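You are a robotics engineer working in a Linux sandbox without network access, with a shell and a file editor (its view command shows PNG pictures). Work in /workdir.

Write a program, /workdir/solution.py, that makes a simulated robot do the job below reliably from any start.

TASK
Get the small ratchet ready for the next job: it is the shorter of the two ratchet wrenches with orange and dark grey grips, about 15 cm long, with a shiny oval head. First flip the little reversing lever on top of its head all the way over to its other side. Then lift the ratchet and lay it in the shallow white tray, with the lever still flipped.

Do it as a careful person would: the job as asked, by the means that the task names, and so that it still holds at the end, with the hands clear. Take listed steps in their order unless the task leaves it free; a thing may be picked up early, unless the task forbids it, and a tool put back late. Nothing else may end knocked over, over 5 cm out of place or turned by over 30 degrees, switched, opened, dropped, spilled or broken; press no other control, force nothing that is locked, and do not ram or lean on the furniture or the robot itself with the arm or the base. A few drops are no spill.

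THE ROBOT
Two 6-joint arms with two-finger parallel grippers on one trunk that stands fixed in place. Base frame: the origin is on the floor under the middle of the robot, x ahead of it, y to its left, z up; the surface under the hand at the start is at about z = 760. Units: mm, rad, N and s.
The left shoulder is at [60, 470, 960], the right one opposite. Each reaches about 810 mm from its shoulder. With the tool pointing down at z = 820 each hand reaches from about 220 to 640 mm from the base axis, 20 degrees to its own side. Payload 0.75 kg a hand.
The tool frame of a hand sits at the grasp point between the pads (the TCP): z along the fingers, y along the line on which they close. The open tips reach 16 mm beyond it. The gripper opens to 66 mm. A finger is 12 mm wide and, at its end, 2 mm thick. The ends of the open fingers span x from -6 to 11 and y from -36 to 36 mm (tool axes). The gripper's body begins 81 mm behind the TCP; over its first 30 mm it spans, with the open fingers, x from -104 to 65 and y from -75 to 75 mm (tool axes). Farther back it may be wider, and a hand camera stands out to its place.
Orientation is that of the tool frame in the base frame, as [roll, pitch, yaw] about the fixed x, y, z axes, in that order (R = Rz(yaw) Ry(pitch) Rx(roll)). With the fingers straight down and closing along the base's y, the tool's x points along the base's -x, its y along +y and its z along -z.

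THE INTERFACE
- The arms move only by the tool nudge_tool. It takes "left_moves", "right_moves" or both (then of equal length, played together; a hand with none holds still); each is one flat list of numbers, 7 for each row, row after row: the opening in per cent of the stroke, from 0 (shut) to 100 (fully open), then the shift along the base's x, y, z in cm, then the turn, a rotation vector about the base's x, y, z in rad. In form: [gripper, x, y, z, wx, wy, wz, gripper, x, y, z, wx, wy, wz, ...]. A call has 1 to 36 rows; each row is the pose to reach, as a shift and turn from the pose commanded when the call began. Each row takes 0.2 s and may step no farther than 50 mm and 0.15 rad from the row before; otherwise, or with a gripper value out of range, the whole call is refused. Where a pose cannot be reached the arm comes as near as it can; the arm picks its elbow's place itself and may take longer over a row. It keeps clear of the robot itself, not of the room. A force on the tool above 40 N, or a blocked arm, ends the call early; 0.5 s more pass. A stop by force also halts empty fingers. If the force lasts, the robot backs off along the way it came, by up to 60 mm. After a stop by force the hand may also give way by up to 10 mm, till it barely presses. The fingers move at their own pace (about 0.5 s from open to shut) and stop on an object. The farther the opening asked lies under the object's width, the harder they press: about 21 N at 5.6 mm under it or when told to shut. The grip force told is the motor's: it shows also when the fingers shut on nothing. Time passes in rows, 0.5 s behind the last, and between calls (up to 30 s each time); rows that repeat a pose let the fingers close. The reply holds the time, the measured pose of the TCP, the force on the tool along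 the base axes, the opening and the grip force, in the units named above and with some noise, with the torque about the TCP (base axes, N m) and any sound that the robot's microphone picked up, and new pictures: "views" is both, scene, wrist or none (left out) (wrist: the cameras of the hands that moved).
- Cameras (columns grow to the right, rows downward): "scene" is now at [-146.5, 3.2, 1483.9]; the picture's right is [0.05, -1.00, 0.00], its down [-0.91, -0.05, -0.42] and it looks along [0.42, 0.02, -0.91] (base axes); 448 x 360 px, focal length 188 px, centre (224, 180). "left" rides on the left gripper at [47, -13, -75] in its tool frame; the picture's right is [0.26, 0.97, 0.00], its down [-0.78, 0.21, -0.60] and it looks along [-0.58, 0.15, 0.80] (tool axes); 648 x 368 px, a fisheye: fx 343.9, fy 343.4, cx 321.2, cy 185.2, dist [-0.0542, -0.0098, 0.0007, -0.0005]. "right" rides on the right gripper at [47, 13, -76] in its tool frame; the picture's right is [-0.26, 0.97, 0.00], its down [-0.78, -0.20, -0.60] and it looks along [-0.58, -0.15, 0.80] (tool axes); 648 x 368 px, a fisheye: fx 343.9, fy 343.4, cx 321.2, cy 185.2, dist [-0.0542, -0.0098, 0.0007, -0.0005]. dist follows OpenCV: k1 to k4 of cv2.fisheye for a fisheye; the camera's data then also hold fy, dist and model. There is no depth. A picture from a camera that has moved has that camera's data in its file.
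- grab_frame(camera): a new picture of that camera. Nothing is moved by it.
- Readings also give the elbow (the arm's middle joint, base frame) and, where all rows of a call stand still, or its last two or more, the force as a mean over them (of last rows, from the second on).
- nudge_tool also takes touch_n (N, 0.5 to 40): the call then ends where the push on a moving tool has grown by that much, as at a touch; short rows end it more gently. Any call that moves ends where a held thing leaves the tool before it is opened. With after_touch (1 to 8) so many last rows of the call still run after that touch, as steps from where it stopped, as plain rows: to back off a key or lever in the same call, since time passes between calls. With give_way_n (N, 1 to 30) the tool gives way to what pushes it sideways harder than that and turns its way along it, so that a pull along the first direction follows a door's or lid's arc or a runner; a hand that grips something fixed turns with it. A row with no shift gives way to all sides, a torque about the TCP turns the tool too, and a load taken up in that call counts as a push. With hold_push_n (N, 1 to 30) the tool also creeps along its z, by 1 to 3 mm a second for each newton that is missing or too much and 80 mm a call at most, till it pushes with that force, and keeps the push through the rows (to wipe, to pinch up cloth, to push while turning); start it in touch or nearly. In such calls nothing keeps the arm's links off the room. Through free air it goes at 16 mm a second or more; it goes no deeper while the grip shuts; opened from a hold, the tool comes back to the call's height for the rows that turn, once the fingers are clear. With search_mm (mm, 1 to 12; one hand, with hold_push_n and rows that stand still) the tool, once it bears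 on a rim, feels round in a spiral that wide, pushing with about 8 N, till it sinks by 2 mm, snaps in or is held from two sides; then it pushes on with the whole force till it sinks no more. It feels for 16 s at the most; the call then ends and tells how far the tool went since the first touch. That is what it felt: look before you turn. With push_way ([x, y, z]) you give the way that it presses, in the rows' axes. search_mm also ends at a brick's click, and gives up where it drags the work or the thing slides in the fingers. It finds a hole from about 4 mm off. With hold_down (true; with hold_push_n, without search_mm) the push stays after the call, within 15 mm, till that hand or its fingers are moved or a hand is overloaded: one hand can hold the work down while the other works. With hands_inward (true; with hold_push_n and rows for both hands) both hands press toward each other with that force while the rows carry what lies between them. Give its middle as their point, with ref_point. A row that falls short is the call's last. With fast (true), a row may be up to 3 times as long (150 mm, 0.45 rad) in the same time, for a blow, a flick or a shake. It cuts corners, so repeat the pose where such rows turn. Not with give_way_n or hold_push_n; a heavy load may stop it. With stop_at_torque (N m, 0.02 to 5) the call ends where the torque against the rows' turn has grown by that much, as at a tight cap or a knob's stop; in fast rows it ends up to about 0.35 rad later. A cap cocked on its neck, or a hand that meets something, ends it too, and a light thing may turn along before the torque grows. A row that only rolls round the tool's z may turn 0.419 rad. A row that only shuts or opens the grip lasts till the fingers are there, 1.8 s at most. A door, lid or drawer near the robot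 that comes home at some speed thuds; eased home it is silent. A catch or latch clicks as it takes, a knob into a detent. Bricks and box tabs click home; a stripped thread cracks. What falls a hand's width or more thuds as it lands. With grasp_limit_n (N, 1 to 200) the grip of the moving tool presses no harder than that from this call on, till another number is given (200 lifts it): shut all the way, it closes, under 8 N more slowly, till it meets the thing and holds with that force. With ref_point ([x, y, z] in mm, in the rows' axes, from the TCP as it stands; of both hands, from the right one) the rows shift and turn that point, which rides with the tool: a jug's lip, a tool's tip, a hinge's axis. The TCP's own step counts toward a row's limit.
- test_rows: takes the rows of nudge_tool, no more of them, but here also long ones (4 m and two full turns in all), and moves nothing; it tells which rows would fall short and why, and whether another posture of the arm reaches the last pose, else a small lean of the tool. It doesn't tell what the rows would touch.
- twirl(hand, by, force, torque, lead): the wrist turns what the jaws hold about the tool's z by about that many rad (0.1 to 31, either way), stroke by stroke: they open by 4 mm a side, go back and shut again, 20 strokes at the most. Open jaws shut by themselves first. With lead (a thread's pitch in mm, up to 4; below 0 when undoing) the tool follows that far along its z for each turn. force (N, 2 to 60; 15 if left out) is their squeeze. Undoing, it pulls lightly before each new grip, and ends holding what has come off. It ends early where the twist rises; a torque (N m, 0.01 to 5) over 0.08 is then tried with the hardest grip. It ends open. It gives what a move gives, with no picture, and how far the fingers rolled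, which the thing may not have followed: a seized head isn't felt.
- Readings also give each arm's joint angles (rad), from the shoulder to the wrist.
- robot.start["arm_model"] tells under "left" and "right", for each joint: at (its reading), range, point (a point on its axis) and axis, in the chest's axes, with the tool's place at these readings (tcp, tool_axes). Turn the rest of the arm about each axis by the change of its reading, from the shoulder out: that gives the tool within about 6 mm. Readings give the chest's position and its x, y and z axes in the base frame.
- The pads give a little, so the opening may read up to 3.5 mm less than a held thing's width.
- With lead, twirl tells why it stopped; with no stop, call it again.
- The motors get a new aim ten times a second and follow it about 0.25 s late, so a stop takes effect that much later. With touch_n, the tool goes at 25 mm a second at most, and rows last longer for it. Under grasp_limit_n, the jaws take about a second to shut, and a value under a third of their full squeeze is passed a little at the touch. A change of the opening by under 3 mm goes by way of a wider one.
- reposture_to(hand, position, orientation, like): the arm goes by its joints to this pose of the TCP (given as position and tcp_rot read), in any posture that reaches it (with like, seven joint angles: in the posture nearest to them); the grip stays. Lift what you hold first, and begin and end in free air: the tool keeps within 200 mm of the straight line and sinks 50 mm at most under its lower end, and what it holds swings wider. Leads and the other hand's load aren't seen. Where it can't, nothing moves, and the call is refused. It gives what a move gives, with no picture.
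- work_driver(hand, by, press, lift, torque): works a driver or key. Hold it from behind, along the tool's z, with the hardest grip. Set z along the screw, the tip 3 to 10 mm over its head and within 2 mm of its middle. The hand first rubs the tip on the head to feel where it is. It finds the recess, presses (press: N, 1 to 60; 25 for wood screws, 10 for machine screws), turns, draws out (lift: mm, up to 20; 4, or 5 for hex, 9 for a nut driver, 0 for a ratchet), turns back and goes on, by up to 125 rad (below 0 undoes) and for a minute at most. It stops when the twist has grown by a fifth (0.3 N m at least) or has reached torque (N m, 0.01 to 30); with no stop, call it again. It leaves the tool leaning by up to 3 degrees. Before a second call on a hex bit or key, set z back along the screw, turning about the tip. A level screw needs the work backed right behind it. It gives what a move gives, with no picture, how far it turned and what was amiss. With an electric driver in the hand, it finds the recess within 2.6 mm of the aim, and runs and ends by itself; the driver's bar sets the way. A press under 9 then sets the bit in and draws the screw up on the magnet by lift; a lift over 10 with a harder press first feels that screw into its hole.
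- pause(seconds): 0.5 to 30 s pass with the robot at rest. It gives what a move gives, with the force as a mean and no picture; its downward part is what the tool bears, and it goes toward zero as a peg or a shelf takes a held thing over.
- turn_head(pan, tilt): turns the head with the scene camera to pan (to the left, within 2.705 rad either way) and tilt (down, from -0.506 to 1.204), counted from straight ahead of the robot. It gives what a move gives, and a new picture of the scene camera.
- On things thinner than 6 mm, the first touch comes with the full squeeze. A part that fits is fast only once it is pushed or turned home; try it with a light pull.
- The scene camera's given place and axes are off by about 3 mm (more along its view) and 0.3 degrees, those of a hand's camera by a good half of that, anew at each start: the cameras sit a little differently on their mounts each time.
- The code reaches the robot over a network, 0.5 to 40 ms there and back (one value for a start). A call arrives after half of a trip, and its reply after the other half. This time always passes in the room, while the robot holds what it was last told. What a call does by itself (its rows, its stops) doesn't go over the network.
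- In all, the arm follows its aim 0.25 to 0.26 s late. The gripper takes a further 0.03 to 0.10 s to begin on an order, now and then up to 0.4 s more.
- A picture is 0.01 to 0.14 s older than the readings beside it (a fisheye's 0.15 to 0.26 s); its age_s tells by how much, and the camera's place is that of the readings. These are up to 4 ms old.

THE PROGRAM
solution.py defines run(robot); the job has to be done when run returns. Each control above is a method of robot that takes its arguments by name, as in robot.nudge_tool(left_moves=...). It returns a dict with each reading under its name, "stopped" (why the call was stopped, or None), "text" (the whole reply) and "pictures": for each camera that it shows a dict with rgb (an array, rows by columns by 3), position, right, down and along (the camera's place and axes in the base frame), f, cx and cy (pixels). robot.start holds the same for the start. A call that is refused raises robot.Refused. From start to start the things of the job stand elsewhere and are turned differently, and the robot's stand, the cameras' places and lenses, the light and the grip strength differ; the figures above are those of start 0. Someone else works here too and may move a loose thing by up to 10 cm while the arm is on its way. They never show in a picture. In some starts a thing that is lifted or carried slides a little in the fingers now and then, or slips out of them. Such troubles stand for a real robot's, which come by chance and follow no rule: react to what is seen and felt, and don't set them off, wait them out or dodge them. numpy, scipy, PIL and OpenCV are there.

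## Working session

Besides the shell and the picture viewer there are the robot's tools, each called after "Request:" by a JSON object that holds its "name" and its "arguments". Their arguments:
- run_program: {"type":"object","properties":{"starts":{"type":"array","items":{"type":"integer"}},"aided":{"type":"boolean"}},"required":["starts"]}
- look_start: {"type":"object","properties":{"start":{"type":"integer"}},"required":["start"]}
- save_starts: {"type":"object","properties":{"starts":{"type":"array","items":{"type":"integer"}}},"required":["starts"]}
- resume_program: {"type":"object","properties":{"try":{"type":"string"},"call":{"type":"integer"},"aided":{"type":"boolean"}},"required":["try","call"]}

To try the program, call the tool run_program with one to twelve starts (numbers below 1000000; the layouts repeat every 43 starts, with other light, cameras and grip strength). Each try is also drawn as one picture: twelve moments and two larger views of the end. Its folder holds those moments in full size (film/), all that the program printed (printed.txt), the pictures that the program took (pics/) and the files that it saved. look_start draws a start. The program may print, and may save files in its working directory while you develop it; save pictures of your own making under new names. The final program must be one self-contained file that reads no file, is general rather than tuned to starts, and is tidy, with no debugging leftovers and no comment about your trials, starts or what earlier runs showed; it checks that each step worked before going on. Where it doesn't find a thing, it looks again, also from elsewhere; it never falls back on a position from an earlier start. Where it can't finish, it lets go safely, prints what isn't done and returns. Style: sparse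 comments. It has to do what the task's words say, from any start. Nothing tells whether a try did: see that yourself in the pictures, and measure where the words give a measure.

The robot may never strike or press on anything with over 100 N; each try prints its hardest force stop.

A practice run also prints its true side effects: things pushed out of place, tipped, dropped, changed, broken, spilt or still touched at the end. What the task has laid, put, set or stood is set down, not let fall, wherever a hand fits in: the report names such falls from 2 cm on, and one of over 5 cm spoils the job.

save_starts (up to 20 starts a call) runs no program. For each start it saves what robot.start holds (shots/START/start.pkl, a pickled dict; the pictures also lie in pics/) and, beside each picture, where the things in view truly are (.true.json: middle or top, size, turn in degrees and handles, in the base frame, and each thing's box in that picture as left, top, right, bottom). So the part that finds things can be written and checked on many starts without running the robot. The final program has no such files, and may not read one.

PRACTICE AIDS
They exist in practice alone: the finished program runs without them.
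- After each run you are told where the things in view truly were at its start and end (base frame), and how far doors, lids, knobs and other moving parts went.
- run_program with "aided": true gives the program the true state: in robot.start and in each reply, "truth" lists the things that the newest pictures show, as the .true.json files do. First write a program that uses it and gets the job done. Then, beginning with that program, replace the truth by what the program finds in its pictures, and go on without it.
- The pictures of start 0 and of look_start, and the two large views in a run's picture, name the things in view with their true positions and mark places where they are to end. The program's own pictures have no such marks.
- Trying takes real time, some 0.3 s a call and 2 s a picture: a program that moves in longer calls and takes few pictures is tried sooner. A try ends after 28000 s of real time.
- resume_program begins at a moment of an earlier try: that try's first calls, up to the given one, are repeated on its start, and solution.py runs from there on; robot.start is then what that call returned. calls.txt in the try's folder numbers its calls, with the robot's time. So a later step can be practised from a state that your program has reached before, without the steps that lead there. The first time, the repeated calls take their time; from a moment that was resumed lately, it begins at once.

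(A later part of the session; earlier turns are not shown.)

```bash
cd /workdir/dev; cat vis.py
```

```text
# ---------------------------------------------------------------- fitting tools

def sample(img, uv):
    return ndi.map_coordinates(img, [uv[..., 1], uv[..., 0]], order=1, mode='nearest')


def soft(d):
    return 0.5 - 0.5 * np.tanh(d)


def tame(r, scale):
    return r / (1 + (r / scale) ** 2) ** 0.25


def fit_pose(residual, pose, about, spread, prior=None, rounds=12):
    """Damped Gauss-Newton on a pose; spread says how far it may lie from the prior, in the prior's axes."""
    prior = prior or pose
    about, steps = np.array(about, float), np.array([0.15, 0.15, 0.15, 0.015, 0.008, 0.008])

    def moved(pose, d):
        R = pose[1] @ rv(d[3:])
        return pose[0] + pose[1] @ (about + d[:3]) - R @ about, R

    def cost(pose):
        p, R = join(inverse(prior), pose)
        return np.r_[residual(pose), np.r_[p + R @ about - about, logr(R)] / spread]

    r, damp = cost(pose), 1e-3
    for _ in range(rounds):
        J = np.array([cost(moved(pose, e)) - cost(moved(pose, -e)) for e in np.diag(steps)]).T / 2
        H = J.T @ J
        for _ in range(6):
            d = -np.linalg.solve(H + damp * np.diag(np.diag(H) + 1e-9), J.T @ r)
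            trial = moved(pose, d * steps)
            r1 = cost(trial)
            if r1 @ r1 < r @ r:
                pose, r, damp = trial, r1, damp / 4
                break
            damp *= 8
        else:
            break
        if np.abs(d).max() < 0.15:
            break
    return pose


# ---------------------------------------------------------------- the hand's own fingers

# Tool frame, with y counted outward from the finger's inner face.
TIP = np.array([8.5, 0, 16])
FINGER_EDGES = np.array([[[8.5, 0.1, 16], [-1.5, 0.1, 16]],
                         [[-1.5, 0.1, 16], [-14.3, 3.6, -20]],
                         [[8.5, 1.3, 16], [10.8, 9.4, 1.3]]])
FINGER_HULLS = ([[10, -1, 17], [10, 3, 17], [-3, -1, 17], [-32, -1, -55], [17, -1, -30], [17, 30, -30], [-32, 35, -55]],
                [[22, -1, -26], [22, 32, -26], [26, -1, -50], [26, 36, -50], [-20, -1, -60], [-20, 40, -60]])


def shadow(cam, hulls):
    """The pixels that these convex bodies cover."""
    mask = np.zeros(cam.rgb.shape[:2], 'u1')
    for P in hulls:
        uv = cam.project((P[:, None] + P[None]).reshape(-1, 3) / 2)
        cv2.fillConvexPoly(mask, cv2.convexHull(np.round(uv).astype('i4')), 1)
    return mask > 0


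def finger_mask(cam, width):
    return shadow(cam, [(np.array(hull) + [0, width / 2, 0]) * [1, side, 1] for hull in FINGER_HULLS for side in (-1, 1)])


def finger_score(cam, width, shifts, blur):
    """How well the fingers' outline fits the picture, for each shift of the camera on its mount."""
    gy, gx = np.gradient(np.sqrt(cv2.GaussianBlur(cam.rgb.astype('f4').mean(2), (0, 0), blur) + 5))
    t = np.linspace(0.15, 0.85, 10)[:, None]
    scores = []
    for side in (-1, 1):
        for k, (a, b) in enumerate(FINGER_EDGES):
            if k < 2 and width / 2 - side * cam.p[1] < 6:
                continue
            P = (a + t * (b - a) + [0, width / 2, 0]) * [1, side, 1]
            uv = cam.project(P)
            n = np.gradient(uv, axis=0)[:, ::-1] * [1, -1]
            n /= np.linalg.norm(n, axis=1)[:, None]
            n *= np.sign(((uv - cam.project([3, side * (width / 2 + 3), 5])) * n).sum())
            U = uv + np.tensordot(shifts, np.array([cam.project(P - e) - uv for e in np.eye(3)]), 1)
            slope = (sample(gx, U) * n[:, 0] + sample(gy, U) * n[:, 1]) * blur
            scores.append(np.log1p(np.maximum(slope, 0) / 0.15).mean(1))
    return np.mean(scores, 0)


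def mount_shift(views):
    """Where the camera truly sits on its mount, from views (camera in the tool frame, opening) of the fingers."""
    best = np.zeros(3)
    for reach, step, blur in ((6, 0.5, 1.5), (1, 0.125, 0.8)):
        s = np.arange(-reach, reach + 0.01, step)
        shifts = best + grid(s, s, s * 1.5) @ views[0][0].R.T
        score = np.mean([finger_score(cam, width, shifts, blur) for cam, width in views], 0)
        best = shifts[np.argmax(score - 0.001 * (shifts ** 2).sum(1))]
    return best


# ---------------------------------------------------------------- the ratchet

# Ratchet frame: origin in the middle of the head, x toward the tail, z toward the socket; the lever is on -z.
SHANK = np.array([45., 0, 0])
MIDDLE = np.array([59.3, 0, 0])
ORANGE = np.array([82., 0, 0])
PIVOT = np.array([14.2, 0, -5.65])
SPINE = np.linspace([-12.7, 0, 0], [131.3, 0, 0], 7)
LEVER_ANGLES = np.arange(-30, 31, 2.5)
AXIS_HEIGHT = 11.


def orangeness(rgb):
    r, g, b = np.moveaxis(rgb.astype('f4'), -1, 0)
    return np.minimum(r - g, 1.8 * (g - b)) / (r + 35)


def grip_radius(x):
    return np.interp(x, [63, 68, 78, 92, 106, 118, 126, 131.3], [9.1, 9.7, 9.5, 10.3, 10.6, 9.0, 5.8, 2])


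def grip_paint(x, y, z):
    """Signed distance along the grip's surface to its orange collar, stripes and tail dots."""
    wide = 10 * np.arctan2(np.abs(y), np.abs(z)) - np.interp(x, [70, 105], [6.5, 7])
    paint = np.where(x < 85, -corner(-wide, 72 - x, 5.8), corner(wide, x - 106.4, 5.2))
    return np.minimum(paint, np.hypot(x - 124.5, y) - 4.3)


def grip_distance(origin, rays, pose):
    """For each ray, about how far it passes outside the orange."""
    o, d = (origin - pose[0]) @ pose[1], rays @ pose[1]
    side = np.maximum(np.hypot(d[:, 1], d[:, 2]), 0.1)
    t = (-(d[:, 1:] @ o[1:]) / side ** 2)[:, None] + np.linspace(-11.5, 11.5, 14) / side[:, None]
    x, y, z = (o[i] + t * d[:, i, None] for i in range(3))
    rho = np.hypot(y, z)
    solid = np.minimum(np.maximum(corner(rho - grip_radius(x), 60.8 - x, 3.8), x - 131.3), np.maximum(rho - 5.5, x - 63))
    low, n = solid.min(1), np.arange(len(solid))
    i = np.maximum((solid <= np.maximum(low, 0)[:, None]).argmax(1), 1)
    w = np.clip(solid[n, i] / np.minimum(solid[n, i] - solid[n, i - 1], -1e-6), 0, 1)
    x, y, z, rho = (v[n, i] * (1 - w) + v[n, i - 1] * w for v in (x, y, z, rho))
    shank = np.where(x < 63, np.maximum(60.8 - x, 0) - (rho - 5.5), -9)
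    return np.maximum(np.maximum(low, grip_paint(x, y, z)), shank)


def ratchet_mask(cam, pose):
    return shadow(cam, [points(pose, grid(*box)) for box in (([-15, 135], [-11, 11], [-11, 11]), ([-9, 9], [-9, 9], [0, 48]))])


def fit_grip(cam, pose, spread, margins=(14, 6), rounds=10):
    """Fits the grip to the orange in the picture; gives the pose and the overlap of the two (0 to 1)."""
    prior, size, orange = pose, cam.rgb.shape[1::-1], orangeness(cam.rgb)
    for margin in margins:
        box = cam.project(points(pose, grid([50, 80, 105, 135], [-11 - margin, 11 + margin], [-11, 11])))
        lo, hi = (np.clip(v, 0, size).astype(int) for v in (box.min(0) - 8, box.max(0) + 8))
        if (hi - lo).min() < 4:
            return pose, 0.
        stride = max(1, int(np.sqrt(np.prod(hi - lo) / (1200 if margin > 8 else 3500))))
        uv = grid(np.arange(lo[0], hi[0], stride), np.arange(lo[1], hi[1], stride))
        uv = uv[~cam.hidden[uv[:, 1], uv[:, 0]]]
        rays = cam.ray(uv)
        near = grip_distance(cam.p, rays, pose) < margin
        if near.sum() < 30:
            return pose, 0.
        rays, seen = rays[near], orange[uv[near, 1], uv[near, 0]]
        seen = np.clip((seen / max(np.percentile(seen, 95), 0.33) - 0.25) / 0.45, 0, 1)
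        pixel = np.linalg.norm(points(pose, ORANGE) - cam.p) / cam.f[0]
        blur = 2. if margin > 8 else pixel * stride ** 0.5
        pose = fit_pose(lambda at: tame(soft(grip_distance(cam.p, rays, at) / blur) - seen, 0.4),
                        pose, ORANGE, spread, prior, rounds)
    drawn = grip_distance(cam.p, rays, pose) < 0
    return pose, (drawn & (seen > 0.5)).sum() / max((drawn | (seen > 0.5)).sum(), 40)


def orange_spots(cam, least, area):
    """The middles of the orange patches whose area on the table (mm2) could be that of the grip."""
    labels, _ = ndi.label(orangeness(cam.rgb) > least, np.ones((3, 3)))
    spots = []
    for k, box in enumerate(ndi.find_objects(labels), 1):
        uv = np.argwhere(labels[box] == k)[:, ::-1] + [box[1].start, box[0].start]
        middle = cam.on_plane(uv.mean(0), TABLE + AXIS_HEIGHT + 6)
        if area[0] < len(uv) * (np.linalg.norm(middle - cam.p) / cam.f[0]) ** 2 < area[1] and len(uv) > 2:
            spots.append(middle)
    return spots


def roll_of(pose):
    return np.arctan2(pose[1][2, 1], pose[1][2, 2])


def guess_poses(cam, spot):
    """The likeliest poses, each with another heading, of a lying ratchet whose orange shows at the spot."""
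    mm, view = 1.5, unit(cam.p - spot)
    s = np.arange(-50, 51) * mm
    orange = sample(orangeness(cam.rgb), cam.project(spot + grid(s, s, [0]))).reshape(len(s), -1)
    orange = np.clip((orange / max(np.percentile(orange[35:66, 35:66], 95), 0.33) - 0.25) / 0.45, 0, 1).astype('f4')
    x, a = grid(np.arange(61, 130.), np.arange(60) * np.pi / 30).T
    normal = np.column_stack([0 * x, np.sin(a), np.cos(a)])
    P = normal * grip_radius(x)[:, None] + x[:, None] * [1, 0, 0]
    normal, P = (v[grip_paint(*P.T) < -0.4] for v in (normal, P))
    options = []
    for yaw, roll in grid(np.arange(48) * np.pi / 24, np.arange(7) * np.pi / 7):
        R = rv(UP * yaw) @ rv([roll, 0, 0])
        p = spot - R @ ORANGE + view * (TABLE + AXIS_HEIGHT - spot[2]) / view[2]
        rays = points((p, R), P[normal @ (view @ R) > 0.1]) - cam.p
        flat = (cam.p - spot)[:2] + rays[:, :2] * (spot[2] - cam.p[2]) / rays[:, 2:]
        drawn = np.zeros((77, 77), 'f4')
        drawn[tuple(np.clip(np.round(flat / mm).astype(int) + 38, 0, 76).T)] = 1
        gain = cv2.matchTemplate(orange, drawn, cv2.TM_CCORR) - 0.45 * drawn.sum()
        i, j = np.unravel_index(gain.argmax(), gain.shape)
        options.append((gain[i, j], (p + [(i - 12) * mm, (j - 12) * mm, 0], R)))
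    best = []
    for _, pose in sorted(options, key=lambda o: -o[0]):
        if len(best) < 3 and all(pose[1][:, 0] @ other[1][:, 0] < 0.8 for other in best):
            best.append(pose)
    return best


def find_ratchet(cam, near, reach):
    """The small ratchet on the table, in a hand camera's picture, or None. Other orange tools fit worse or too high."""
    spots = [s for s in orange_spots(cam, 0.27, (110, 1600)) if np.linalg.norm((s - near)[:2]) < reach]
    found = []
    for spot in sorted(spots, key=lambda s: np.linalg.norm(s - near))[:3]:
        tries = [fit_grip(cam, pose, [12, 12, 12, 1, 0.1, 0.2], (14,), 5) for pose in guess_poses(cam, spot)]
        for pose, _ in sorted(tries, key=lambda t: -t[1])[:2]:
            pose, overlap = fit_grip(cam, pose, [12, 12, 12, 1, 0.05, 0.1])
            height = points(pose, ORANGE)[2] - TABLE - AXIS_HEIGHT
            dbg('  spot', spot, 'overlap %.2f height %.0f pitch %.2f' % (overlap, height, pose[1][2, 0]))
            if overlap > 0.72 and abs(height) < 15 + 0.1 * (cam.p[2] - TABLE) and abs(pose[1][2, 0]) < 0.35:
                found.append((overlap, pose))
        if any(overlap > 0.85 for overlap, _ in found):
            break
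    if not found:
        return None
    p, R = max(found, key=lambda f: f[0])[1]
    # The grip looks alike from both faces. The socket rests pointing up or, lying on its side, a little downward.
    if R[2, 2] < -0.5 or 0 < R[2, 2] < 0.5:
        R = R * [1, -1, -1]
    return p, R


# ---------------------------------------------------------------- the plate on the head and its lever

def plate_marks(x, y, blur=0.5):
    """Darkness of the ring round the release button, the two screw holes and the lever's hub."""
    return (soft((np.abs(np.hypot(x, y) - 5.73) - 0.67) / blur) + soft((np.hypot(x - 9.24, np.abs(y) - 6.79) - 1.29) / blur)
            + soft((np.hypot(x - PIVOT[0], y) - 2.98) / blur))


def plate_used(x, y):
    """The part of the plate that neither button nor lever hides from a camera beyond the head."""
    ring, hub = np.hypot(x, y), np.hypot(x - PIVOT[0], y)
    return (((ring > np.where(x < -1, 4.5, 5.7)) & (ring < 8.2)) | (np.hypot(x - 9.24, np.abs(y) - 6.79) < 2.5)
            | ((hub > 2.2) & (hub < 4.7) & (x < 13.5)))


def log_grey(cam):
    return np.log(cam.rgb.astype('f4').mean(2) + 15)


def search_plate(cam, pose, reach):
    """The best place, distance and turn for the plate's marks near the given pose."""
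    mm = 0.4
    s = np.arange(-reach - 20, reach + 20, mm)
    P = points(pose, np.stack([*np.meshgrid(s + 4, s), np.full((len(s), len(s)), PIVOT[2])], -1))
    flat = sample(log_grey(cam), cam.project(P))
    flat = (flat - cv2.GaussianBlur(flat, (0, 0), 3 / mm)).astype('f4')
    u, v = np.meshgrid(np.arange(-40, 41) * mm, np.arange(-30, 31) * mm)
    best, sizes = (-1,), 4 if reach > 12 else 2
    for size in 1.05 ** np.arange(-sizes, sizes + 1):
        for turn in np.arange(1 - sizes, sizes) * 0.08:
            x, y = (u * np.cos(turn) + v * np.sin(turn)) / size + 4, (v * np.cos(turn) - u * np.sin(turn)) / size
            used, marks = plate_used(x, y).astype('f4'), plate_marks(x, y, 0.6)
            marks = ((marks[used > 0].mean() - marks) * used).astype('f4')
            fit, mean, square = (cv2.matchTemplate(a, b, cv2.TM_CCORR) for a, b in ((flat, marks), (flat, used), (flat ** 2, used)))
            match = fit / np.linalg.norm(marks) / np.sqrt(np.maximum(square - mean ** 2 / used.sum(), 0) + 1)
            j, i = np.unravel_index(match.argmax(), match.shape)
            best = max(best, (match[j, i], size, turn, j, i))
    _, size, turn, j, i = best
    R = pose[1] @ rv([0, 0, turn])
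    return cam.p + (P[j + 30, i + 40] - cam.p) / size - R @ [4, 0, PIVOT[2]], R


def find_plate(cam, pose, reach):
    """The ratchet's pose from the marks on its plate, and their correlation with the picture."""
    xy = grid(np.arange(-8.5, 15, 0.35), np.arange(-9.5, 9.51, 0.35))
    x, y = xy[plate_used(*xy.T)].T
    P = np.column_stack([x, y, np.full(len(x), PIVOT[2])])
    shade = np.linalg.qr(np.column_stack([x ** 0, x, y, x * x, x * y, y * y]))[0]
    marks, grey = plate_marks(x, y), log_grey(cam)
    marks -= shade @ (shade.T @ marks)

    def seen(at):
        v = sample(grey, cam.project(points(at, P)))
        v -= shade @ (shade.T @ v)
        return -v * (np.linalg.norm(marks) / (np.linalg.norm(v) + 1e-6))

    pose = fit_pose(lambda at: tame(seen(at) - marks, 0.3), search_plate(cam, pose, reach), [9, 0, PIVOT[2]],
                    [20, 20, 20, 0.1, 0.1, 0.1])
    return pose, seen(pose) @ marks / (marks @ marks)


def lever_votes(cam, pose):
    """For each of the lever's angles (toward the ratchet's +y), how well the picture's edges run along such a blade."""
    colours = [np.log(c.astype('f4') + 15) for c in np.moveaxis(cam.rgb, -1, 0)]
    along, across, votes = np.arange(1, 8.5, 0.4), np.arange(-2, 2.01, 0.25), []
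    for angle in np.radians(LEVER_ANGLES):
        uv = cam.project(points(pose, PIVOT + grid(along, across, [-2.5]) @ rv([0, 0, angle]).T))
        strip = np.stack([sample(c, uv) for c in colours], -1).reshape(len(along), len(across), 3)
        a, b = (np.linalg.norm(g, axis=-1) for g in np.gradient(strip, 0.4, 0.25, axis=(0, 1)))
        votes.append(((b - a) / (np.hypot(a, b) + 0.1)).mean())
    return np.array(votes)


# ---------------------------------------------------------------- the tray

def paleness(cam):
    """How much each pixel looks like the white tray."""
    rgb = cv2.GaussianBlur(cam.rgb.astype('f4'), (0, 0), 0.7 if cam.k is None else 2.5)
    r, g, b = np.moveaxis(rgb, -1, 0)
    tint = np.maximum(np.abs((2 * g - r - b) / (r + g + b + 1) - 0.01), (r - b) / (r + g + b + 1) - 0.07)
    return soft((tint - 0.085) / 0.025) * soft((62 - rgb.mean(2)) / 12)


def tray_distance(origin, rays, pose):
    o, d = (origin - pose[0]) @ pose[1], rays @ pose[1]
    far = []
    for z, half in ((0, (95, 55)), (-11, (92, 52)), (-21, (89, 49))):
        xy = o[:2] + d[:, :2] * ((z - o[2]) / np.minimum(d[:, 2], -0.05))[:, None]
        far.append(corner(*(np.abs(xy) - half).T, 10))
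    return np.min(far, 0)


def find_tray(cam, near, reach):
    """The pose of the tray's rim (x along its length) in a picture in the base frame, or None."""
    mm, pale, known = 3., paleness(cam), ~cam.hidden
    s = np.arange(-reach - 135, reach + 136, mm)
    P = np.stack([*np.meshgrid(near[0] + s, near[1] + s), np.full((len(s), len(s)), RIM)], -1)
    uv = cam.project(P).astype('f4')
    weight = cv2.remap(known.astype('f4'), uv, None, cv2.INTER_LINEAR)
    flat = (2 * cv2.remap(pale, uv, None, cv2.INTER_LINEAR) - 1) * weight
    u, v = np.meshgrid(*[np.arange(-45, 46) * mm] * 2)
    best = (-9,)
    for yaw in np.arange(0, np.pi, np.pi / 45):
        c, n = np.cos(yaw), np.sin(yaw)
        d = corner(np.abs(c * u + n * v) - 95, np.abs(c * v - n * u) - 55, 10)
        bands = [(b / b.sum()).astype('f4') for b in (d < -2, (d > 4) & (d < 22))]
        inner, outer = (cv2.matchTemplate(flat, b, cv2.TM_CCORR) / (cv2.matchTemplate(weight, b, cv2.TM_CCORR) + 0.05)
                        for b in bands)
        j, i = np.unravel_index((inner - outer).argmax(), inner.shape)
        best = max(best, (inner[j, i] - outer[j, i], yaw, j, i))
    match, yaw, j, i = best
    dbg('tray match %.2f' % match)
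    if match < 1.1:
        return None
    pose = prior = P[j + 45, i + 45], rv([0, 0, yaw])
    uv = grid(*(np.arange(0, n, 1 if cam.k is None else 4) for n in pale.shape[::-1]))
    uv = uv[known[uv[:, 1], uv[:, 0]]]
    rays, seen = cam.ray(uv), pale[uv[:, 1], uv[:, 0]]
    spread = [20, 20, 0.2, 0.001, 0.001, 0.2] if cam.k is None else [10, 10, 4, 0.015, 0.015, 0.1]
    for margin, blur in ((25, 5), (12, 2.5)):
        band = np.abs(tray_distance(cam.p, rays, pose)) < margin
        pose = fit_pose(lambda at: tame(soft(tray_distance(cam.p, rays[band], at) / blur) - seen[band], 0.3),
                        pose, np.zeros(3), spread, prior)
    return pose


def table_edge(cam):
    """How far ahead of the robot the green cloth begins."""
    x, y = np.arange(100, 500, 3.), np.arange(-400, 401, 10.)
    uv = cam.project(grid(x, y, [TABLE]))
    r, g, b = (sample(c.astype('f4'), uv).reshape(len(x), -1) for c in np.moveaxis(cam.rgb, -1, 0))
    green = ndi.uniform_filter((2 * g - r - b) / (r + g + b + 60), (3, 5)) > 0.09
    return np.median(x[green.argmax(0)][green.any(0)]) if green.any() else x[-1]
```

```bash
cd /workdir/dev; cat arm.py
```

```text
# ---------------------------------------------------------------- the arms

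BITE = np.array([0, 0, 5.])


def lowest(tool):
    """The height of the lowest corner of the gripper's body."""
    return points(tool, [*grid([-104, 75], [-80, 80], [-70, -140]), [0, 0, -260]])[:, 2].min()


def hand_roll(held):
    """How far the held ratchet's socket points away from the wrist."""
    return np.arctan2(held[1][1, 2], -held[1][2, 2])


def between_pads(held):
    R = frame(held[1][:, 2], held[1][:, 0] * [1, 0, 1])
    return points(held, SHANK) * [1, 0, 1] - R @ SHANK, R


class Body:
    """The robot, its latest readings and its two arms."""

    def __init__(self, robot):
        self.robot, self.reading, self.sounds = robot, robot.start, []
        self.arms = [Arm(self, side) for side in ('left', 'right')]

    def act(self, control, **arguments):
        self.reading = getattr(self.robot, control)(**arguments)
        self.sounds += re.findall(r'\w+', str(self.reading.get('heard', '')))
        for arm in self.arms:
            if arm.held and arm.width < 5:
                arm.held = None
                raise Trouble('the ratchet has slipped out of the fingers')

    def other(self, arm):
        return self.arms[arm is self.arms[0]]

    def nearest(self, place):
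        return min(self.arms, key=lambda arm: arm.distance(place))

    def holder(self):
        return next((arm for arm in self.arms if arm.held), None)


class Arm:
    def __init__(self, body, side):
        self.body, self.side = body, side
        self.kin = Kin(body.reading, side)
        self.opening = STROKE
        self.held = self.view = None
        self.mount = Cam(body.reading['pictures'][side]).within(*self.pose)
        self.shift = np.zeros(3)

    def read(self, name):
        return np.array(self.body.reading[self.side + '_' + name])

    @property
    def pose(self):
        return self.read('position'), Rot.from_euler('xyz', self.read('tcp_rot')).as_matrix()

    @property
    def q(self):
        return self.read('joint angles')[Kin.USED]

    @property
    def width(self):
        return float(self.read('gripper_width'))

    def distance(self, place):
        return np.linalg.norm(place[:2] - self.kin.shoulder[:2])

    def rows(self, steps, **options):
        """Plays (shift, turn) rows and tells whether they were stopped."""
        rows = [float(v) for d, w in steps for v in (self.opening / STROKE * 100, *(np.asarray(d) / 10), *w)]
        self.body.act('nudge_tool', **{self.side + '_moves': rows}, **options)
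        return bool(self.body.reading['stopped'])

    def by(self, shift, turn=(0, 0, 0), step=25., **options):
        shift, turn = np.asarray(shift, float), np.asarray(turn, float)
        n = int(np.clip(np.ceil(max(np.linalg.norm(shift) / step, np.linalg.norm(turn) / 0.12)), 1, 35))
        return self.rows([(shift * min(i, n) / n, turn * min(i, n) / n) for i in range(1, n + 2)], **options)

    def go(self, pose, tries=2, within=2.5, step=15.):
        """A short straight move; a second try takes up what the soft joints left."""
        for _ in range(tries):
            p, R = self.pose
            shift, turn = pose[0] - p, logr(pose[1] @ R.T)
            if np.linalg.norm(shift) < within and np.linalg.norm(turn) < 0.03:
                return
            if self.by(shift, turn, step):
                raise Trouble('the %s hand met something' % self.side)

    def travel(self, pose):
        """A long straight move; the hand turns as its joints would, so that none runs into a stop."""
        q0, q1, p0 = self.q, self.kin.ik(pose), self.pose[0]

        def path(n):
            return [(p0 + t * (pose[0] - p0), self.kin.fk(q0 + t * (q1 - q0))[1]) for t in np.linspace(0, 1, n + 1)]

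        rough = path(12)
        turning = max(np.linalg.norm(logr(a[1] @ b[1].T)) for a, b in zip(rough, rough[1:]))
        way = path(int(max(np.linalg.norm(pose[0] - p0) / 30, 12 * turning / 0.125)) + 1)
        for i in range(0, len(way) - 1, 22):
            (p, R), *part = way[i:i + 23]
            if self.rows([(at - p, logr(axes @ R.T)) for at, axes in part + part[-1:]]):
                raise Trouble('the %s hand met something' % self.side)

    def creep(self, point, target):
        """Brings a point of the tool to a near target, if it can by waist and wrist alone; the other joints stick."""
        free = [0, 3, 4, 5]
        for _ in range(4):
            error, q = target - points(self.pose, point), self.q
            if np.linalg.norm(error) < 0.5:
                return
            J = self.kin.jacobian(q)[:, free]
            J[:3] += np.cross(J[3:].T, self.pose[1] @ point).T
            step = np.zeros(6)
            step[free] = np.linalg.lstsq(J * np.repeat([1, 15], 3)[:, None], np.r_[error, 0, 0, 0], rcond=None)[0]
            (p0, R0), (p1, R1) = self.kin.fk(q), self.kin.fk(q + step)
            easy = np.abs(step).max() < 0.25 and self.kin.margin(q + step) > 0.05
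            if self.by(*((p1 - p0, logr(R1 @ R0.T)) if easy else (error,)), step=5):
                raise Trouble('the %s hand met something' % self.side)

    def touch_down(self, floor):
        """Lowers the hand till it touches, which it should do at about this height."""
        for _ in range(3):
            before = self.pose[0][2]
            touched = self.by(-UP * (max(before - floor, 0) + 25), step=5, touch_n=8)
            height = self.pose[0][2]
            dbg('touch', touched, 'left %.1f' % (height - floor), self.read('ft_force'))
            if touched and height < floor + (11 if height > before - 2 else 5):
                return
        raise Trouble('something is in the way of the %s hand' % self.side)

    def back_out(self, way):
        p, R = self.pose
        self.by(-way * R[:, 2], step=15)

    def rise(self, height):
        p, R = self.pose
        if p[2] < height - 5:
            self.go((np.r_[p[:2], height], R), within=10)

    def grip(self, opening):
        self.opening = float(opening)
        self.rows([(np.zeros(3), np.zeros(3))] * 2)

    def aim(self, place, R, offset, wrist=None):
        """The pose with axes near R that has the place at this offset in the tool frame.

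        It leans outward as far as the reach asks, and stays on the same side of the wrist's stop as the given angle.
        """
        outward = np.cross(level(place - self.kin.shoulder), UP)
        for lean in np.arange(0, 0.6, 0.02):
            axes = rv(outward * lean) @ R
            pose = place - axes @ offset, axes
            if self.kin.spare(pose) > 24:
                break
        q = self.kin.ik(pose)[5]
        near = q if wrist is None else wrist + (q - wrist + np.pi) % (2 * np.pi) - np.pi
        return pose[0], axes @ rv([0, 0, self.kin.way * (np.clip(near, self.kin.lo[5] + 0.1, self.kin.hi[5] - 0.1) - q)])

    def park(self):
        self.rise(TABLE + 110)
        x, z = (410, TABLE + 140) if self.held else (330, TABLE + 260)
        pose = np.array([x, 0.72 * self.kin.shoulder[1], z]), frame(-UP, np.array([-1., 0, 0]))
        self.travel(pose)
        posture = self.kin.ik(pose)
        if np.abs(self.q - posture).max() > 0.4:
            self.body.act('reposture_to', hand=self.side, position=pose[0].tolist(), orientation=[np.pi, 0, np.pi],
                          like=np.insert(posture, 2, 0).tolist())

    def look(self):
        """A new picture, with the camera placed in the base frame as this arm reads it."""
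        cam = Cam(self.body.robot.grab_frame(camera=self.side)['pictures'][self.side])
        cam.p, cam.R = self.mount.p + self.shift, self.mount.R
        cam.hidden = finger_mask(cam, self.width)
        cam.p, cam.R = join(self.pose, (cam.p, cam.R))
        keep('look', self, cam)
        self.view = cam
        return cam

    def calibrate(self):
        """Finds the camera's true place on the hand from pictures of the fingers against the table."""
        views = [(self.mount, STROKE)]
        for opening in (30, 50):
            self.grip(opening)
            cam = copy.copy(self.look())
            cam.p, cam.R = self.mount.p, self.mount.R
            views.append((cam, opening))
        self.shift = mount_shift(views)
        dbg('calibrate', self.side, self.shift @ self.mount.R, *[(mount_shift([v]) - self.shift) @ self.mount.R for v in views])

    def grasp_pose(self, ratchet, back=(0, 0, 0), wrist=None):
        """From above; over a ratchet on its side the hand leans toward the socket, which leaves the lever free."""
        tail, roll = level(ratchet[1][:, 0]), roll_of(ratchet)
        lean = np.sign(roll) * np.clip(abs(roll) - 1.35, 0, 0.42)
        return self.aim(points(ratchet, SHANK), rv(tail * lean) @ frame(-UP, tail), BITE + back, wrist)

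    def check_grasp(self):
        """Measures how the ratchet sits in the fingers."""
        cam, shank, best = self.look(), points(self.held, SHANK), (0.65, self.held)
        for droop in (0, -0.3, 0.3, -0.6, 0.6):
            R = rv([0, droop, 0]) @ self.held[1]
            ratchet, overlap = fit_grip(cam, join(self.pose, (shank - R @ SHANK, R)), [6, 2, 4, 0.15, 0.1, 0.05])
            truth('held %.2f' % overlap, self, ratchet)
            if overlap > best[0]:
                best = overlap, join(inverse(self.pose), ratchet)
            if overlap > 0.85:
                break
        self.held = best[1]

    def carrying(self, point, place, tail, lean=0.):
        """The tool pose that has the held ratchet level, with a point of it at the place."""
        R = rv(tail * lean) @ frame(tail, -UP) @ frame(self.held[1][:, 0], UP).T
        return place - R @ points(self.held, point), R

    def put_down(self, floor, opening):
        """Lowers the ratchet till it rests, lets go, and gives its pose."""
        self.touch_down(floor)
        ratchet, self.held = join(self.pose, self.held), None
        truth('down', self, ratchet, True)
        self.grip(opening)
        self.back_out(45)
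        self.rise(TABLE + 75)
        return ratchet
```

```bash
cd /workdir/dev; cat job.py; cat dev.py
```

```text
# ---------------------------------------------------------------- flipping the lever

class Flip:
    """One hand holds the ratchet in the air; a finger of the other pushes the lever over as its gripper closes."""
    OPENING = 36.
    GAP = 9.
    LEVER_ARM = 5.5
    AXES = frame([np.tan(0.33), 0, 1], np.array([-1., 0, 0]))

    def __init__(self, holder, flipper):
        self.holder, self.flipper = holder, flipper
        self.ratchet, self.votes = None, 0

    @staticmethod
    def finger(side, opening):
        """The corner of the fingertip that pushes a lever standing on this side, in the tool frame."""
        return TIP - [0, side * opening / 2, 0]

    @classmethod
    def stance(cls, ratchet, height, side=0):
        """The tool pose with that corner this high over the plate; from afar it stays back, to keep the plate in view."""
        x = cls.LEVER_ARM - 1.15 * np.clip(height - 14, 0, 52)
        return join(ratchet, (PIVOT + [x, side * cls.GAP, -height] - cls.AXES @ cls.finger(side, cls.OPENING), cls.AXES))

    def stages(self, place):
        """Poses of the ratchet at this place in which the free hand gets at the lever, the easiest first."""
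        options, way = [], np.sign(self.flipper.kin.shoulder[1])
        for azimuth, slope, spin in grid([-0.35, 0, 0.35], np.arange(0, 1.1, 0.22), np.arange(24) * np.pi / 12):
            normal = np.array([np.sin(azimuth) * np.cos(slope), way * np.cos(azimuth) * np.cos(slope), np.sin(slope)])
            R = frame(-normal, UP) @ rv([0, 0, spin])
            ratchet = place - R @ SHANK, R
            poses = [(self.holder, join(ratchet, inverse(self.holder.held)))]
            poses += [(self.flipper, self.stance(ratchet, height)) for height in (0, 130)]
            ease = min(min(arm.kin.ease(pose), (lowest(pose) - RIM - 20) / 50) for arm, pose in poses)
            sweep = abs(np.cross(UP, self.flipper.kin.wrist(poses[1][1])) @ normal) / 500
            options.append((min(ease, sweep), ratchet))
        dbg('stage ease %.2f' % max(o[0] for o in options))
        return [ratchet for ease, ratchet in sorted(options, key=lambda o: -o[0]) if ease > 0.1]

    def see(self, reach):
        """Updates the ratchet's pose and the votes on the lever's angle from a new picture."""
        cam = self.flipper.look()
        found, match = find_plate(cam, self.ratchet, reach)
        if match < 0.85 and reach < 40:
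            found, match = max((found, match), find_plate(cam, self.ratchet, 40), key=lambda f: f[1])
        plate('plate %.2f angle %.0f' % (match, LEVER_ANGLES[lever_votes(cam, found).argmax()]), self.flipper, found)
        if not match > 0.75:
            raise Trouble('the lever is not in sight')
        self.votes = self.votes + lever_votes(cam, found)
        old, new = (points(pose, PIVOT) - cam.p for pose in (self.ratchet, found))
        if reach > 12 or np.linalg.norm(new - old) > 8:
            self.ratchet = found
        else:
            depth = np.interp(match, [0.75, 0.9], [np.linalg.norm(old), np.linalg.norm(new)])
            R = rv(0.4 * logr(found[1] @ self.ratchet[1].T)) @ self.ratchet[1]
            self.ratchet = cam.p + depth * unit(new) - R @ PIVOT, R

    def angle(self):
        """The lever's angle in degrees, from all pictures since it was last touched; its stops are at 25 either way."""
        return LEVER_ANGLES[np.argmax(self.votes)]

    def fingertip(self, side):
        """Where the pushing corner is: along the ratchet from the pivot, out to this side, and over the plate."""
        tip = points(self.flipper.pose, self.finger(side, self.flipper.opening))
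        return (points(inverse(self.ratchet), tip) - PIVOT) * [1, side, -1]

    def creep(self, side, out, height):
        goal = points(self.ratchet, PIVOT + [self.LEVER_ARM, side * out, -height])
        self.flipper.creep(self.finger(side, self.flipper.opening), goal)

    def approach(self, stage):
        """Brings the two hands together and tells on which side the lever stands."""
        holder, flipper = self.holder, self.flipper
        holder.rise(TABLE + 130)
        holder.travel(join(stage, inverse(holder.held)))
        holder.go(join(stage, inverse(holder.held)), within=6)
        holder.check_grasp()
        self.ratchet = join(holder.pose, holder.held)
        flipper.opening = self.OPENING
        flipper.travel(self.stance(self.ratchet, 140))
        for height, reach in ((70, 60), (42, 15), (23, 15)):
            flipper.go(self.stance(self.ratchet, height), within=height / 10, step=10)
            self.see(reach)
        return 1 if self.angle() > 0 else -1

    def line_up(self, side, height):
        """Sets the fingertip beside the lever's blade, this high over the plate."""
        self.flipper.go(self.stance(self.ratchet, 13, side), step=10)
        self.see(10)
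        for over in (6, height, height, height, height):
            self.creep(side, self.GAP, over)
            self.see(6)
            miss = np.abs(self.fingertip(side) - [self.LEVER_ARM, self.GAP, height])
            if (miss < [1.5, 2, 0.9]).all():
                return
        if (miss > [2.5, 3, 1.6]).any():
            raise Trouble('the fingertip does not come to the lever')

    def push(self, side, height):
        """Pushes the lever away from this side, and tells whether it is at its far stop."""
        self.line_up(side, height)
        gap, was_over = self.fingertip(side)[1], side * self.angle() < -19
        sounds = self.flipper.body.sounds = []
        for beyond in (2, 4.5):
            clicked = 'click' in sounds
            self.flipper.grip(self.OPENING - 2 * (gap + beyond))
        self.see(6)
        # The arms give way, so the push goes on in small steps till one has followed the lever's click.
        for _ in range(5):
            along, out, over = self.fingertip(side)
            if clicked or was_over or along > 9 or not -2.5 < out < 4:
                break
            clicked = 'click' in sounds
            self.creep(side, out - 2.5, height)
            self.see(6)
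        along, out, over = self.fingertip(side)
        self.flipper.grip(self.OPENING)
        self.flipper.go(self.stance(self.ratchet, 23, side), 1, step=10)
        self.votes = 0
        self.see(15)
        dbg('pushed', sounds, was_over, 'out %.1f over %.1f angle %.0f' % (out, over, self.angle()))
        return side * self.angle() < 0 and ('click' in sounds or (was_over and out < 1 and over < 2))

    def finish(self, side):
        if not any(self.push(side, height) for height in (-0.7, -1.6, 0.3, -0.7)):
            raise Trouble('the lever has not gone over')
        self.flipper.go(self.stance(self.ratchet, 140), 1, step=25)
        self.flipper.park()


# ---------------------------------------------------------------- the job

class Job:
    def __init__(self, robot):
        self.robot, self.body = robot, Body(robot)
        self.tray = self.edge = self.first_side = None
        self.flipped = self.laid = False
        self.tried_stages = []

    def survey(self, attempt):
        """Finds the tray with the head's camera, and the orange spots that may be the ratchet."""
        for pan in np.roll([0, 0.3, -0.3], -attempt):
            cam = Cam(self.robot.turn_head(pan=float(pan), tilt=1.1)['pictures']['scene'])
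            keep('scene', None, cam)
            tray, self.edge = find_tray(cam, np.array([430, 0]), 420), table_edge(cam)
            spots = [s for least in (0.28, 0.2) for s in sorted(orange_spots(cam, least, (90, 2000)), key=lambda s: np.hypot(*s[:2]))]
            spots = [s for s in spots if s[0] > self.edge - 10 and self.body.nearest(s).distance(s) < 720 and abs(s[1]) < 450]
            dbg('survey', tray and tray[0], self.edge, *spots)
            if tray and (spots or self.body.holder()):
                self.tray = tray
                return spots
        raise Trouble('the tray or the ratchet is not in sight')

    def placer(self):
        return self.body.nearest(self.tray[0])

    def overlook(self, arm, place):
        """Looks down at a place from high above and gives the ratchet's pose there, or None."""
        arm.opening = STROKE
        arm.rise(TABLE + 110)
        arm.travel(arm.aim(place, frame(-UP, level(arm.kin.shoulder - place)), np.array([-60, 0, 195])))
        return find_ratchet(arm.look(), place, 130)

    def find(self, spots):
        """Gives an arm that has the ratchet in view, and the ratchet's pose."""
        tried = []
        for spot in spots:
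            if len(tried) < 4 and all(np.linalg.norm(spot - t) > 45 for t in tried):
                tried.append(spot)
                arm = self.placer() if self.placer().distance(spot) < 590 else self.body.nearest(spot)
                ratchet = self.overlook(arm, spot)
                if ratchet:
                    return arm, ratchet
                arm.park()
        raise Trouble('the ratchet is not in sight')

    def pick(self, arm, ratchet):
        """Takes the ratchet by its shank, with the grip on the camera's side, and lifts it."""
        for _ in range(4):
            wrist = arm.kin.ik(arm.grasp_pose(ratchet))[5]
            arm.travel(arm.grasp_pose(ratchet, [-65, 0, 60], wrist))
            expected, ratchet = ratchet, find_ratchet(arm.look(), points(ratchet, ORANGE), 130)
            if not ratchet:
                raise Trouble('the ratchet is not where it was seen')
            truth('mid', arm, ratchet)
            if np.abs(points(ratchet, SPINE) - points(expected, SPINE)).max() < 30:
                break
        else:
            raise Trouble('the views of the ratchet disagree')
        on_side, wrist = abs(roll_of(ratchet)) > 1.4, arm.q[5]
        arm.opening = 26. if on_side else 34.
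        arm.go(arm.grasp_pose(ratchet, [-20, 0, 30], wrist))
        ratchet, overlap = fit_grip(arm.look(), ratchet, [5, 5, 4, 0.05, 0.02, 0.03])
        truth('near %.2f' % overlap, arm, ratchet)
        if overlap < 0.75:
            raise Trouble('the ratchet is not where it was seen')
        p, R = arm.grasp_pose(ratchet, wrist=wrist)
        arm.go((p + 14 * UP, R))
        self.flipped, self.laid, self.tried_stages = False, False, []
        for _ in range(3):
            arm.touch_down(p[2])
            miss = (p - arm.pose[0]) * [1, 1, 0]
            dbg('miss', miss @ R)
            if (np.abs(miss @ R[:, :2]) < [4.5, arm.opening / 2 - 10]).all():
                break
            arm.go((arm.pose[0] + miss + 10 * UP, R), within=3)
        if on_side:
            arm.grip(15)
            arm.touch_down(p[2])
        arm.grip(0)
        dbg('width', arm.width)
        if not 7 < arm.width < 14:
            raise Trouble('the fingers missed the shank')
        arm.held = between_pads(join(inverse(arm.pose), ratchet))
        arm.rise(TABLE + 75)
        arm.check_grasp()

    def tray_pose(self, arm, tray, heading=None):
        """The tool pose for laying the ratchet down in the tray, in the way round that is easier for the arm.

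        The hand leans so that the ratchet settles where its weight doesn't push the lever back.
        """
        roll = hand_roll(arm.held)
        way = np.sign(roll - 0.17 * (self.first_side or 0))
        lean = way * np.clip(0.96 - way * roll, 0, 0.42)
        tails = [end * level(tray[1][:, 0]) for end in (1, -1)]
        if heading is not None:
            tails = [max(tails, key=heading.dot)]
        middle = tray[0] - UP * (RIM - TABLE - 3 - AXIS_HEIGHT)
        poses = [arm.carrying(MIDDLE, middle + 16 * way * np.cross(UP, tail), tail, lean) for tail in tails]
        return max(poses, key=lambda pose: min(arm.kin.spare(pose), 30) - 30 * max(abs(arm.kin.ik(pose)[5]) - 1.8, 0))

    def table_pose(self, giver, taker):
        """Where to put the ratchet down, clear of tray and edge, so that the taker reaches it."""
        options = []
        for x, y, yaw in grid(self.edge + np.arange(40, 230, 18), np.arange(-126, 127, 18), np.arange(12) * np.pi / 6):
            place, tail = np.array([x, y, TABLE + AXIS_HEIGHT]), np.array([np.cos(yaw), np.sin(yaw), 0])
            if giver.distance(place) > 650 or taker.distance(place) > 630:
                continue
            spine = place + (SPINE - SHANK)[:, :1] * tail
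            room = min(corner(*(np.abs(points(inverse(self.tray), spine)[:, :2]) - [95, 55]).T, 10).min() - 10,
                       spine[:, 0].min() - self.edge, self.edge + 290 - spine[:, 0].max())
            pose = giver.carrying(SHANK, place, tail)
            if room > 20 and giver.kin.ease(pose) > 0.16:
                wrist = abs(taker.kin.ik((place, frame(-UP, tail)))[5])
                cost = (max(60 - room, 0) + 0.7 * max(taker.distance(place) - 560, 0) + max(40 - giver.kin.spare(pose), 0)
                        + 40 * max(wrist - 2.3, 0) + 2 * abs(giver.kin.ik(pose)[5] - giver.q[5]))
                options.append((cost, room, pose))
        if not options:
            raise Trouble('there is no free place for the ratchet on the table')
        dbg('relay cost %.0f room %.0f' % min(options, key=lambda o: o[0])[:2])
        return min(options, key=lambda o: o[0])[2]

    def set_on_table(self, giver, taker):
        p, R = self.table_pose(giver, taker)
        giver.rise(TABLE + 75)
        giver.travel((p + 65 * UP, R))
        giver.go((p + 40 * UP, R), within=5)
        ratchet = giver.put_down(p[2], 32)
        giver.park()
        return points(ratchet, ORANGE)

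    def relay(self, giver):
        """Passes the ratchet by way of the table to the hand nearest the tray, which may be the same one."""
        taker = self.placer()
        ratchet = self.overlook(taker, self.set_on_table(giver, taker))
        if not ratchet:
            raise Trouble('the ratchet is not where it was put')
        self.pick(taker, ratchet)

    def stage(self, holder):
        """A pose for flipping that has not been tried with this grasp, or None."""
        if abs(points(holder.held, SHANK)[0]) > 10 or abs(hand_roll(holder.held)) > 1.6 or len(self.tried_stages) > 1:
            return None
        place = np.array([np.clip(self.edge + 120, 340, 400), 0, TABLE + 150])
        for pose in Flip(holder, self.body.other(holder)).stages(place):
            if all(np.linalg.norm(logr(pose[1] @ R.T)) > 0.45 for R in self.tried_stages):
                return pose

    def flip(self, holder, stage):
        self.tried_stages.append(stage[1])
        flip = Flip(holder, self.body.other(holder))
        side = flip.approach(stage)
        self.first_side = self.first_side or side
        flip.finish(self.first_side)
        self.flipped = True

    def lay(self, arm):
        heading = None
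        for back, height, reach in ((95, 110, 130), (85, 58, 60)):
            p, R = self.tray_pose(arm, self.tray, heading)
            heading = R[:, 0]
            arm.travel(arm.aim(p, frame(-UP, heading), np.array([-back, 0, height])))
            arm.check_grasp()
            arm.view.hidden |= ratchet_mask(arm.view, join(arm.pose, arm.held))
            tray = find_tray(arm.view, self.tray[0], reach)
            if not tray:
                raise Trouble('the tray is not where it was seen')
            self.tray = tray
            tray_truth(arm, tray)
        p, R = arm.aim(*self.tray_pose(arm, self.tray, heading), np.zeros(3))
        arm.go((p + 45 * UP, R))
        arm.put_down(p[2], 24)
        self.laid = True
        arm.opening = STROKE
        arm.travel(arm.aim(self.tray[0], frame(-UP, heading), np.array([-95, 0, 130])))
        if not self.in_tray(arm, find_ratchet(arm.look(), p, 130)):
            raise Trouble('the ratchet is not seen in the tray')

    def in_tray(self, arm, ratchet):
        """Whether the ratchet lies within the tray in this hand's last picture."""
        tray = ratchet and find_tray(arm.view, points(ratchet, MIDDLE), 80)
        if not tray:
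            return False
        eye, grip = arm.view.p, points(ratchet, ORANGE)
        ends = points(ratchet, SPINE[::6]) + (grip - eye) * (tray[0][2] - 8 - grip[2]) / (grip[2] - eye[2])
        dbg('in tray', points(inverse(tray), ends).ravel(), 'roll %.0f' % np.degrees(roll_of(ratchet)))
        return (np.abs(points(inverse(tray), ends)[:, :2]) < [94, 48]).all()

    def withdraw(self):
        """Parks both hands, the empty ones first."""
        for arm in sorted(self.body.arms, key=lambda arm: (bool(arm.held), -arm.opening)):
            if not arm.held and arm.pose[0][2] < TABLE + 200:
                arm.grip(max(arm.opening, 24))
                arm.back_out(70)
            arm.park()

    def work(self, attempt):
        for arm in self.body.arms:
            if not arm.shift.any() and not arm.held:
                arm.calibrate()
        spots = self.survey(attempt)
        if not self.body.holder():
            arm, ratchet = self.find(spots)
            if self.laid and self.in_tray(arm, ratchet):
                return
            self.pick(arm, ratchet)
        for _ in range(3):
            holder = self.body.holder()
            if holder is self.placer() or holder.kin.spare(self.tray_pose(holder, self.tray)) > 20:
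                stage = not self.flipped and self.stage(holder)
                if stage:
                    self.flip(holder, stage)
                if self.flipped:
                    return self.lay(holder)
            self.relay(holder)
        raise Trouble('no grasp serves for both lever and tray')

    def attempt(self, step, *arguments):
        try:
            step(*arguments)
            return True
        except (Trouble, self.robot.Refused) as trouble:
            print('Trouble:', trouble)
            return False

    def do(self):
        done = any(self.attempt(self.withdraw) and self.attempt(self.work, n) for n in range(9))
        holder = self.body.holder()
        if holder:
            self.attempt(self.set_on_table, holder, holder)
        self.attempt(self.withdraw)
        if not done:
            print('Not done:', 'laying the ratchet in the tray' if self.flipped else
                  'flipping the lever, and laying the ratchet in the tray')


def run(robot):
    Job(robot).do()


import pickle, time, traceback
np.set_printoptions(precision=1, suppress=True, linewidth=170)
LOG = []
SPY = None
def dbg(*a):
    if SPY.n >= len(SPY.old) - 1: print('[%d]' % SPY.n, *a)
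def pack(r): return dict(r, pictures={k: dict(p, rgb=cv2.imencode('.png', np.asarray(p['rgb']))[1]) for k, p in (r.get('pictures') or {}).items()})
def unpack(r): return dict(r, pictures={k: dict(p, rgb=cv2.imdecode(p['rgb'], 1)) for k, p in r['pictures'].items()})
class Spy:
    def __init__(s, robot):
        s.r = robot; s.start = robot.start; s.Refused = robot.Refused; s.truth = robot.start.get('truth', []); s.n = 0; s.last = robot.start; s.replies = [pack(robot.start)]; s.old = []
        if RESUME:
            import glob
            s.old = pickle.load(open(glob.glob('/workdir/runs/%s*/replies.pkl' % RESUME[0])[0], 'rb'))[:RESUME[1] + 1]
            s.replies = s.old[:1]; s.start = unpack(s.old[0])
    def __getattr__(s, name):
        def call(**kw):
            s.n += 1
            if s.n < len(s.old):
                assert s.old[s.n]['name'] == name, (s.n, name)
                r = unpack(s.old[s.n])
            else: r = getattr(s.r, name)(**kw)
            s.replies.append(dict(pack(r), name=name))
            if 'truth' in r and r.get('pictures'): s.truth = r['truth']
            if 'left_position' in r: s.last = r
            if r['stopped'] and 'touch_n' not in kw: dbg('   STOP', r['stopped'])
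            for l in r['text'].split('\n'):
                if any(w in l.lower() for w in ('out of reach', 'heard', 'short')): dbg('   >', l[:200])
            return r
        return call
    def thing(s, name):
        for x in s.truth:
            if x['name'] == name: return x
        return {}
def keep(kind, arm, cam):
    LOG.append(dict(kind=kind, n=SPY.n, cam=dict(cam.__dict__), truth=SPY.truth, side=arm and arm.side, tool=arm and arm.pose, width=arm and arm.width, held=arm and arm.held, opening=arm and arm.opening))
def truth(tag, arm, ratchet, blind=False):
    local = join(inverse(arm.pose), ratchet)
    if not blind: LOG[-1].update(tag=tag, pose=ratchet)
    dbg(tag, arm.side, 'shank in tool', points(local, SHANK), 'X', local[1][:, 0] * 57.3, 'roll %.0f' % np.degrees(roll_of(ratchet)), 'at', points(ratchet, SHANK), 'true', SPY.thing('small ratchet').get('centre'), 'lever', SPY.thing('small ratchet reverse lever').get('now'))
def plate(tag, arm, ratchet):
    LOG[-1].update(tag=tag, pose=ratchet, now=SPY.thing('small ratchet reverse lever').get('now'))
    t = join(inverse(ratchet), arm.pose)
    dbg(tag, 'corner', (points(t, TIP + [0, arm.opening / 2, 0]) - PIVOT) * [1, 1, -1], 'tilt', t[1][:2, 2] * 57.3, 'w', arm.width, 'lever', LOG[-1]['now'], 'at', points(ratchet, PIVOT))
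def tray_truth(arm, tray):
    LOG[-1].update(tag='tray', pose=tray)
    dbg('tray', tray[0], 'yaw %.1f' % np.degrees(np.arctan2(tray[1][1, 0], tray[1][0, 0])), 'tilt', tray[1][:2, 2] * 57.3, 'true', SPY.thing('spares tray').get('centre'))
real_run = run
def run(robot):
    global SPY
    SPY = Spy(robot)
    try: real_run(SPY)
    except Exception: print(traceback.format_exc()[-1500:])
    finally:
        for e in LOG:
            e['cam']['rgb'] = cv2.imencode('.png', e['cam']['rgb'])[1]; e['cam']['hidden'] = np.packbits(e['cam']['hidden'])
        pickle.dump(SPY.replies, open('replies.pkl', 'wb')); pickle.dump(LOG, open('log.pkl', 'wb')); print('end t', SPY.last['t'], 'calls', SPY.n, 'pictures', len(LOG))
```

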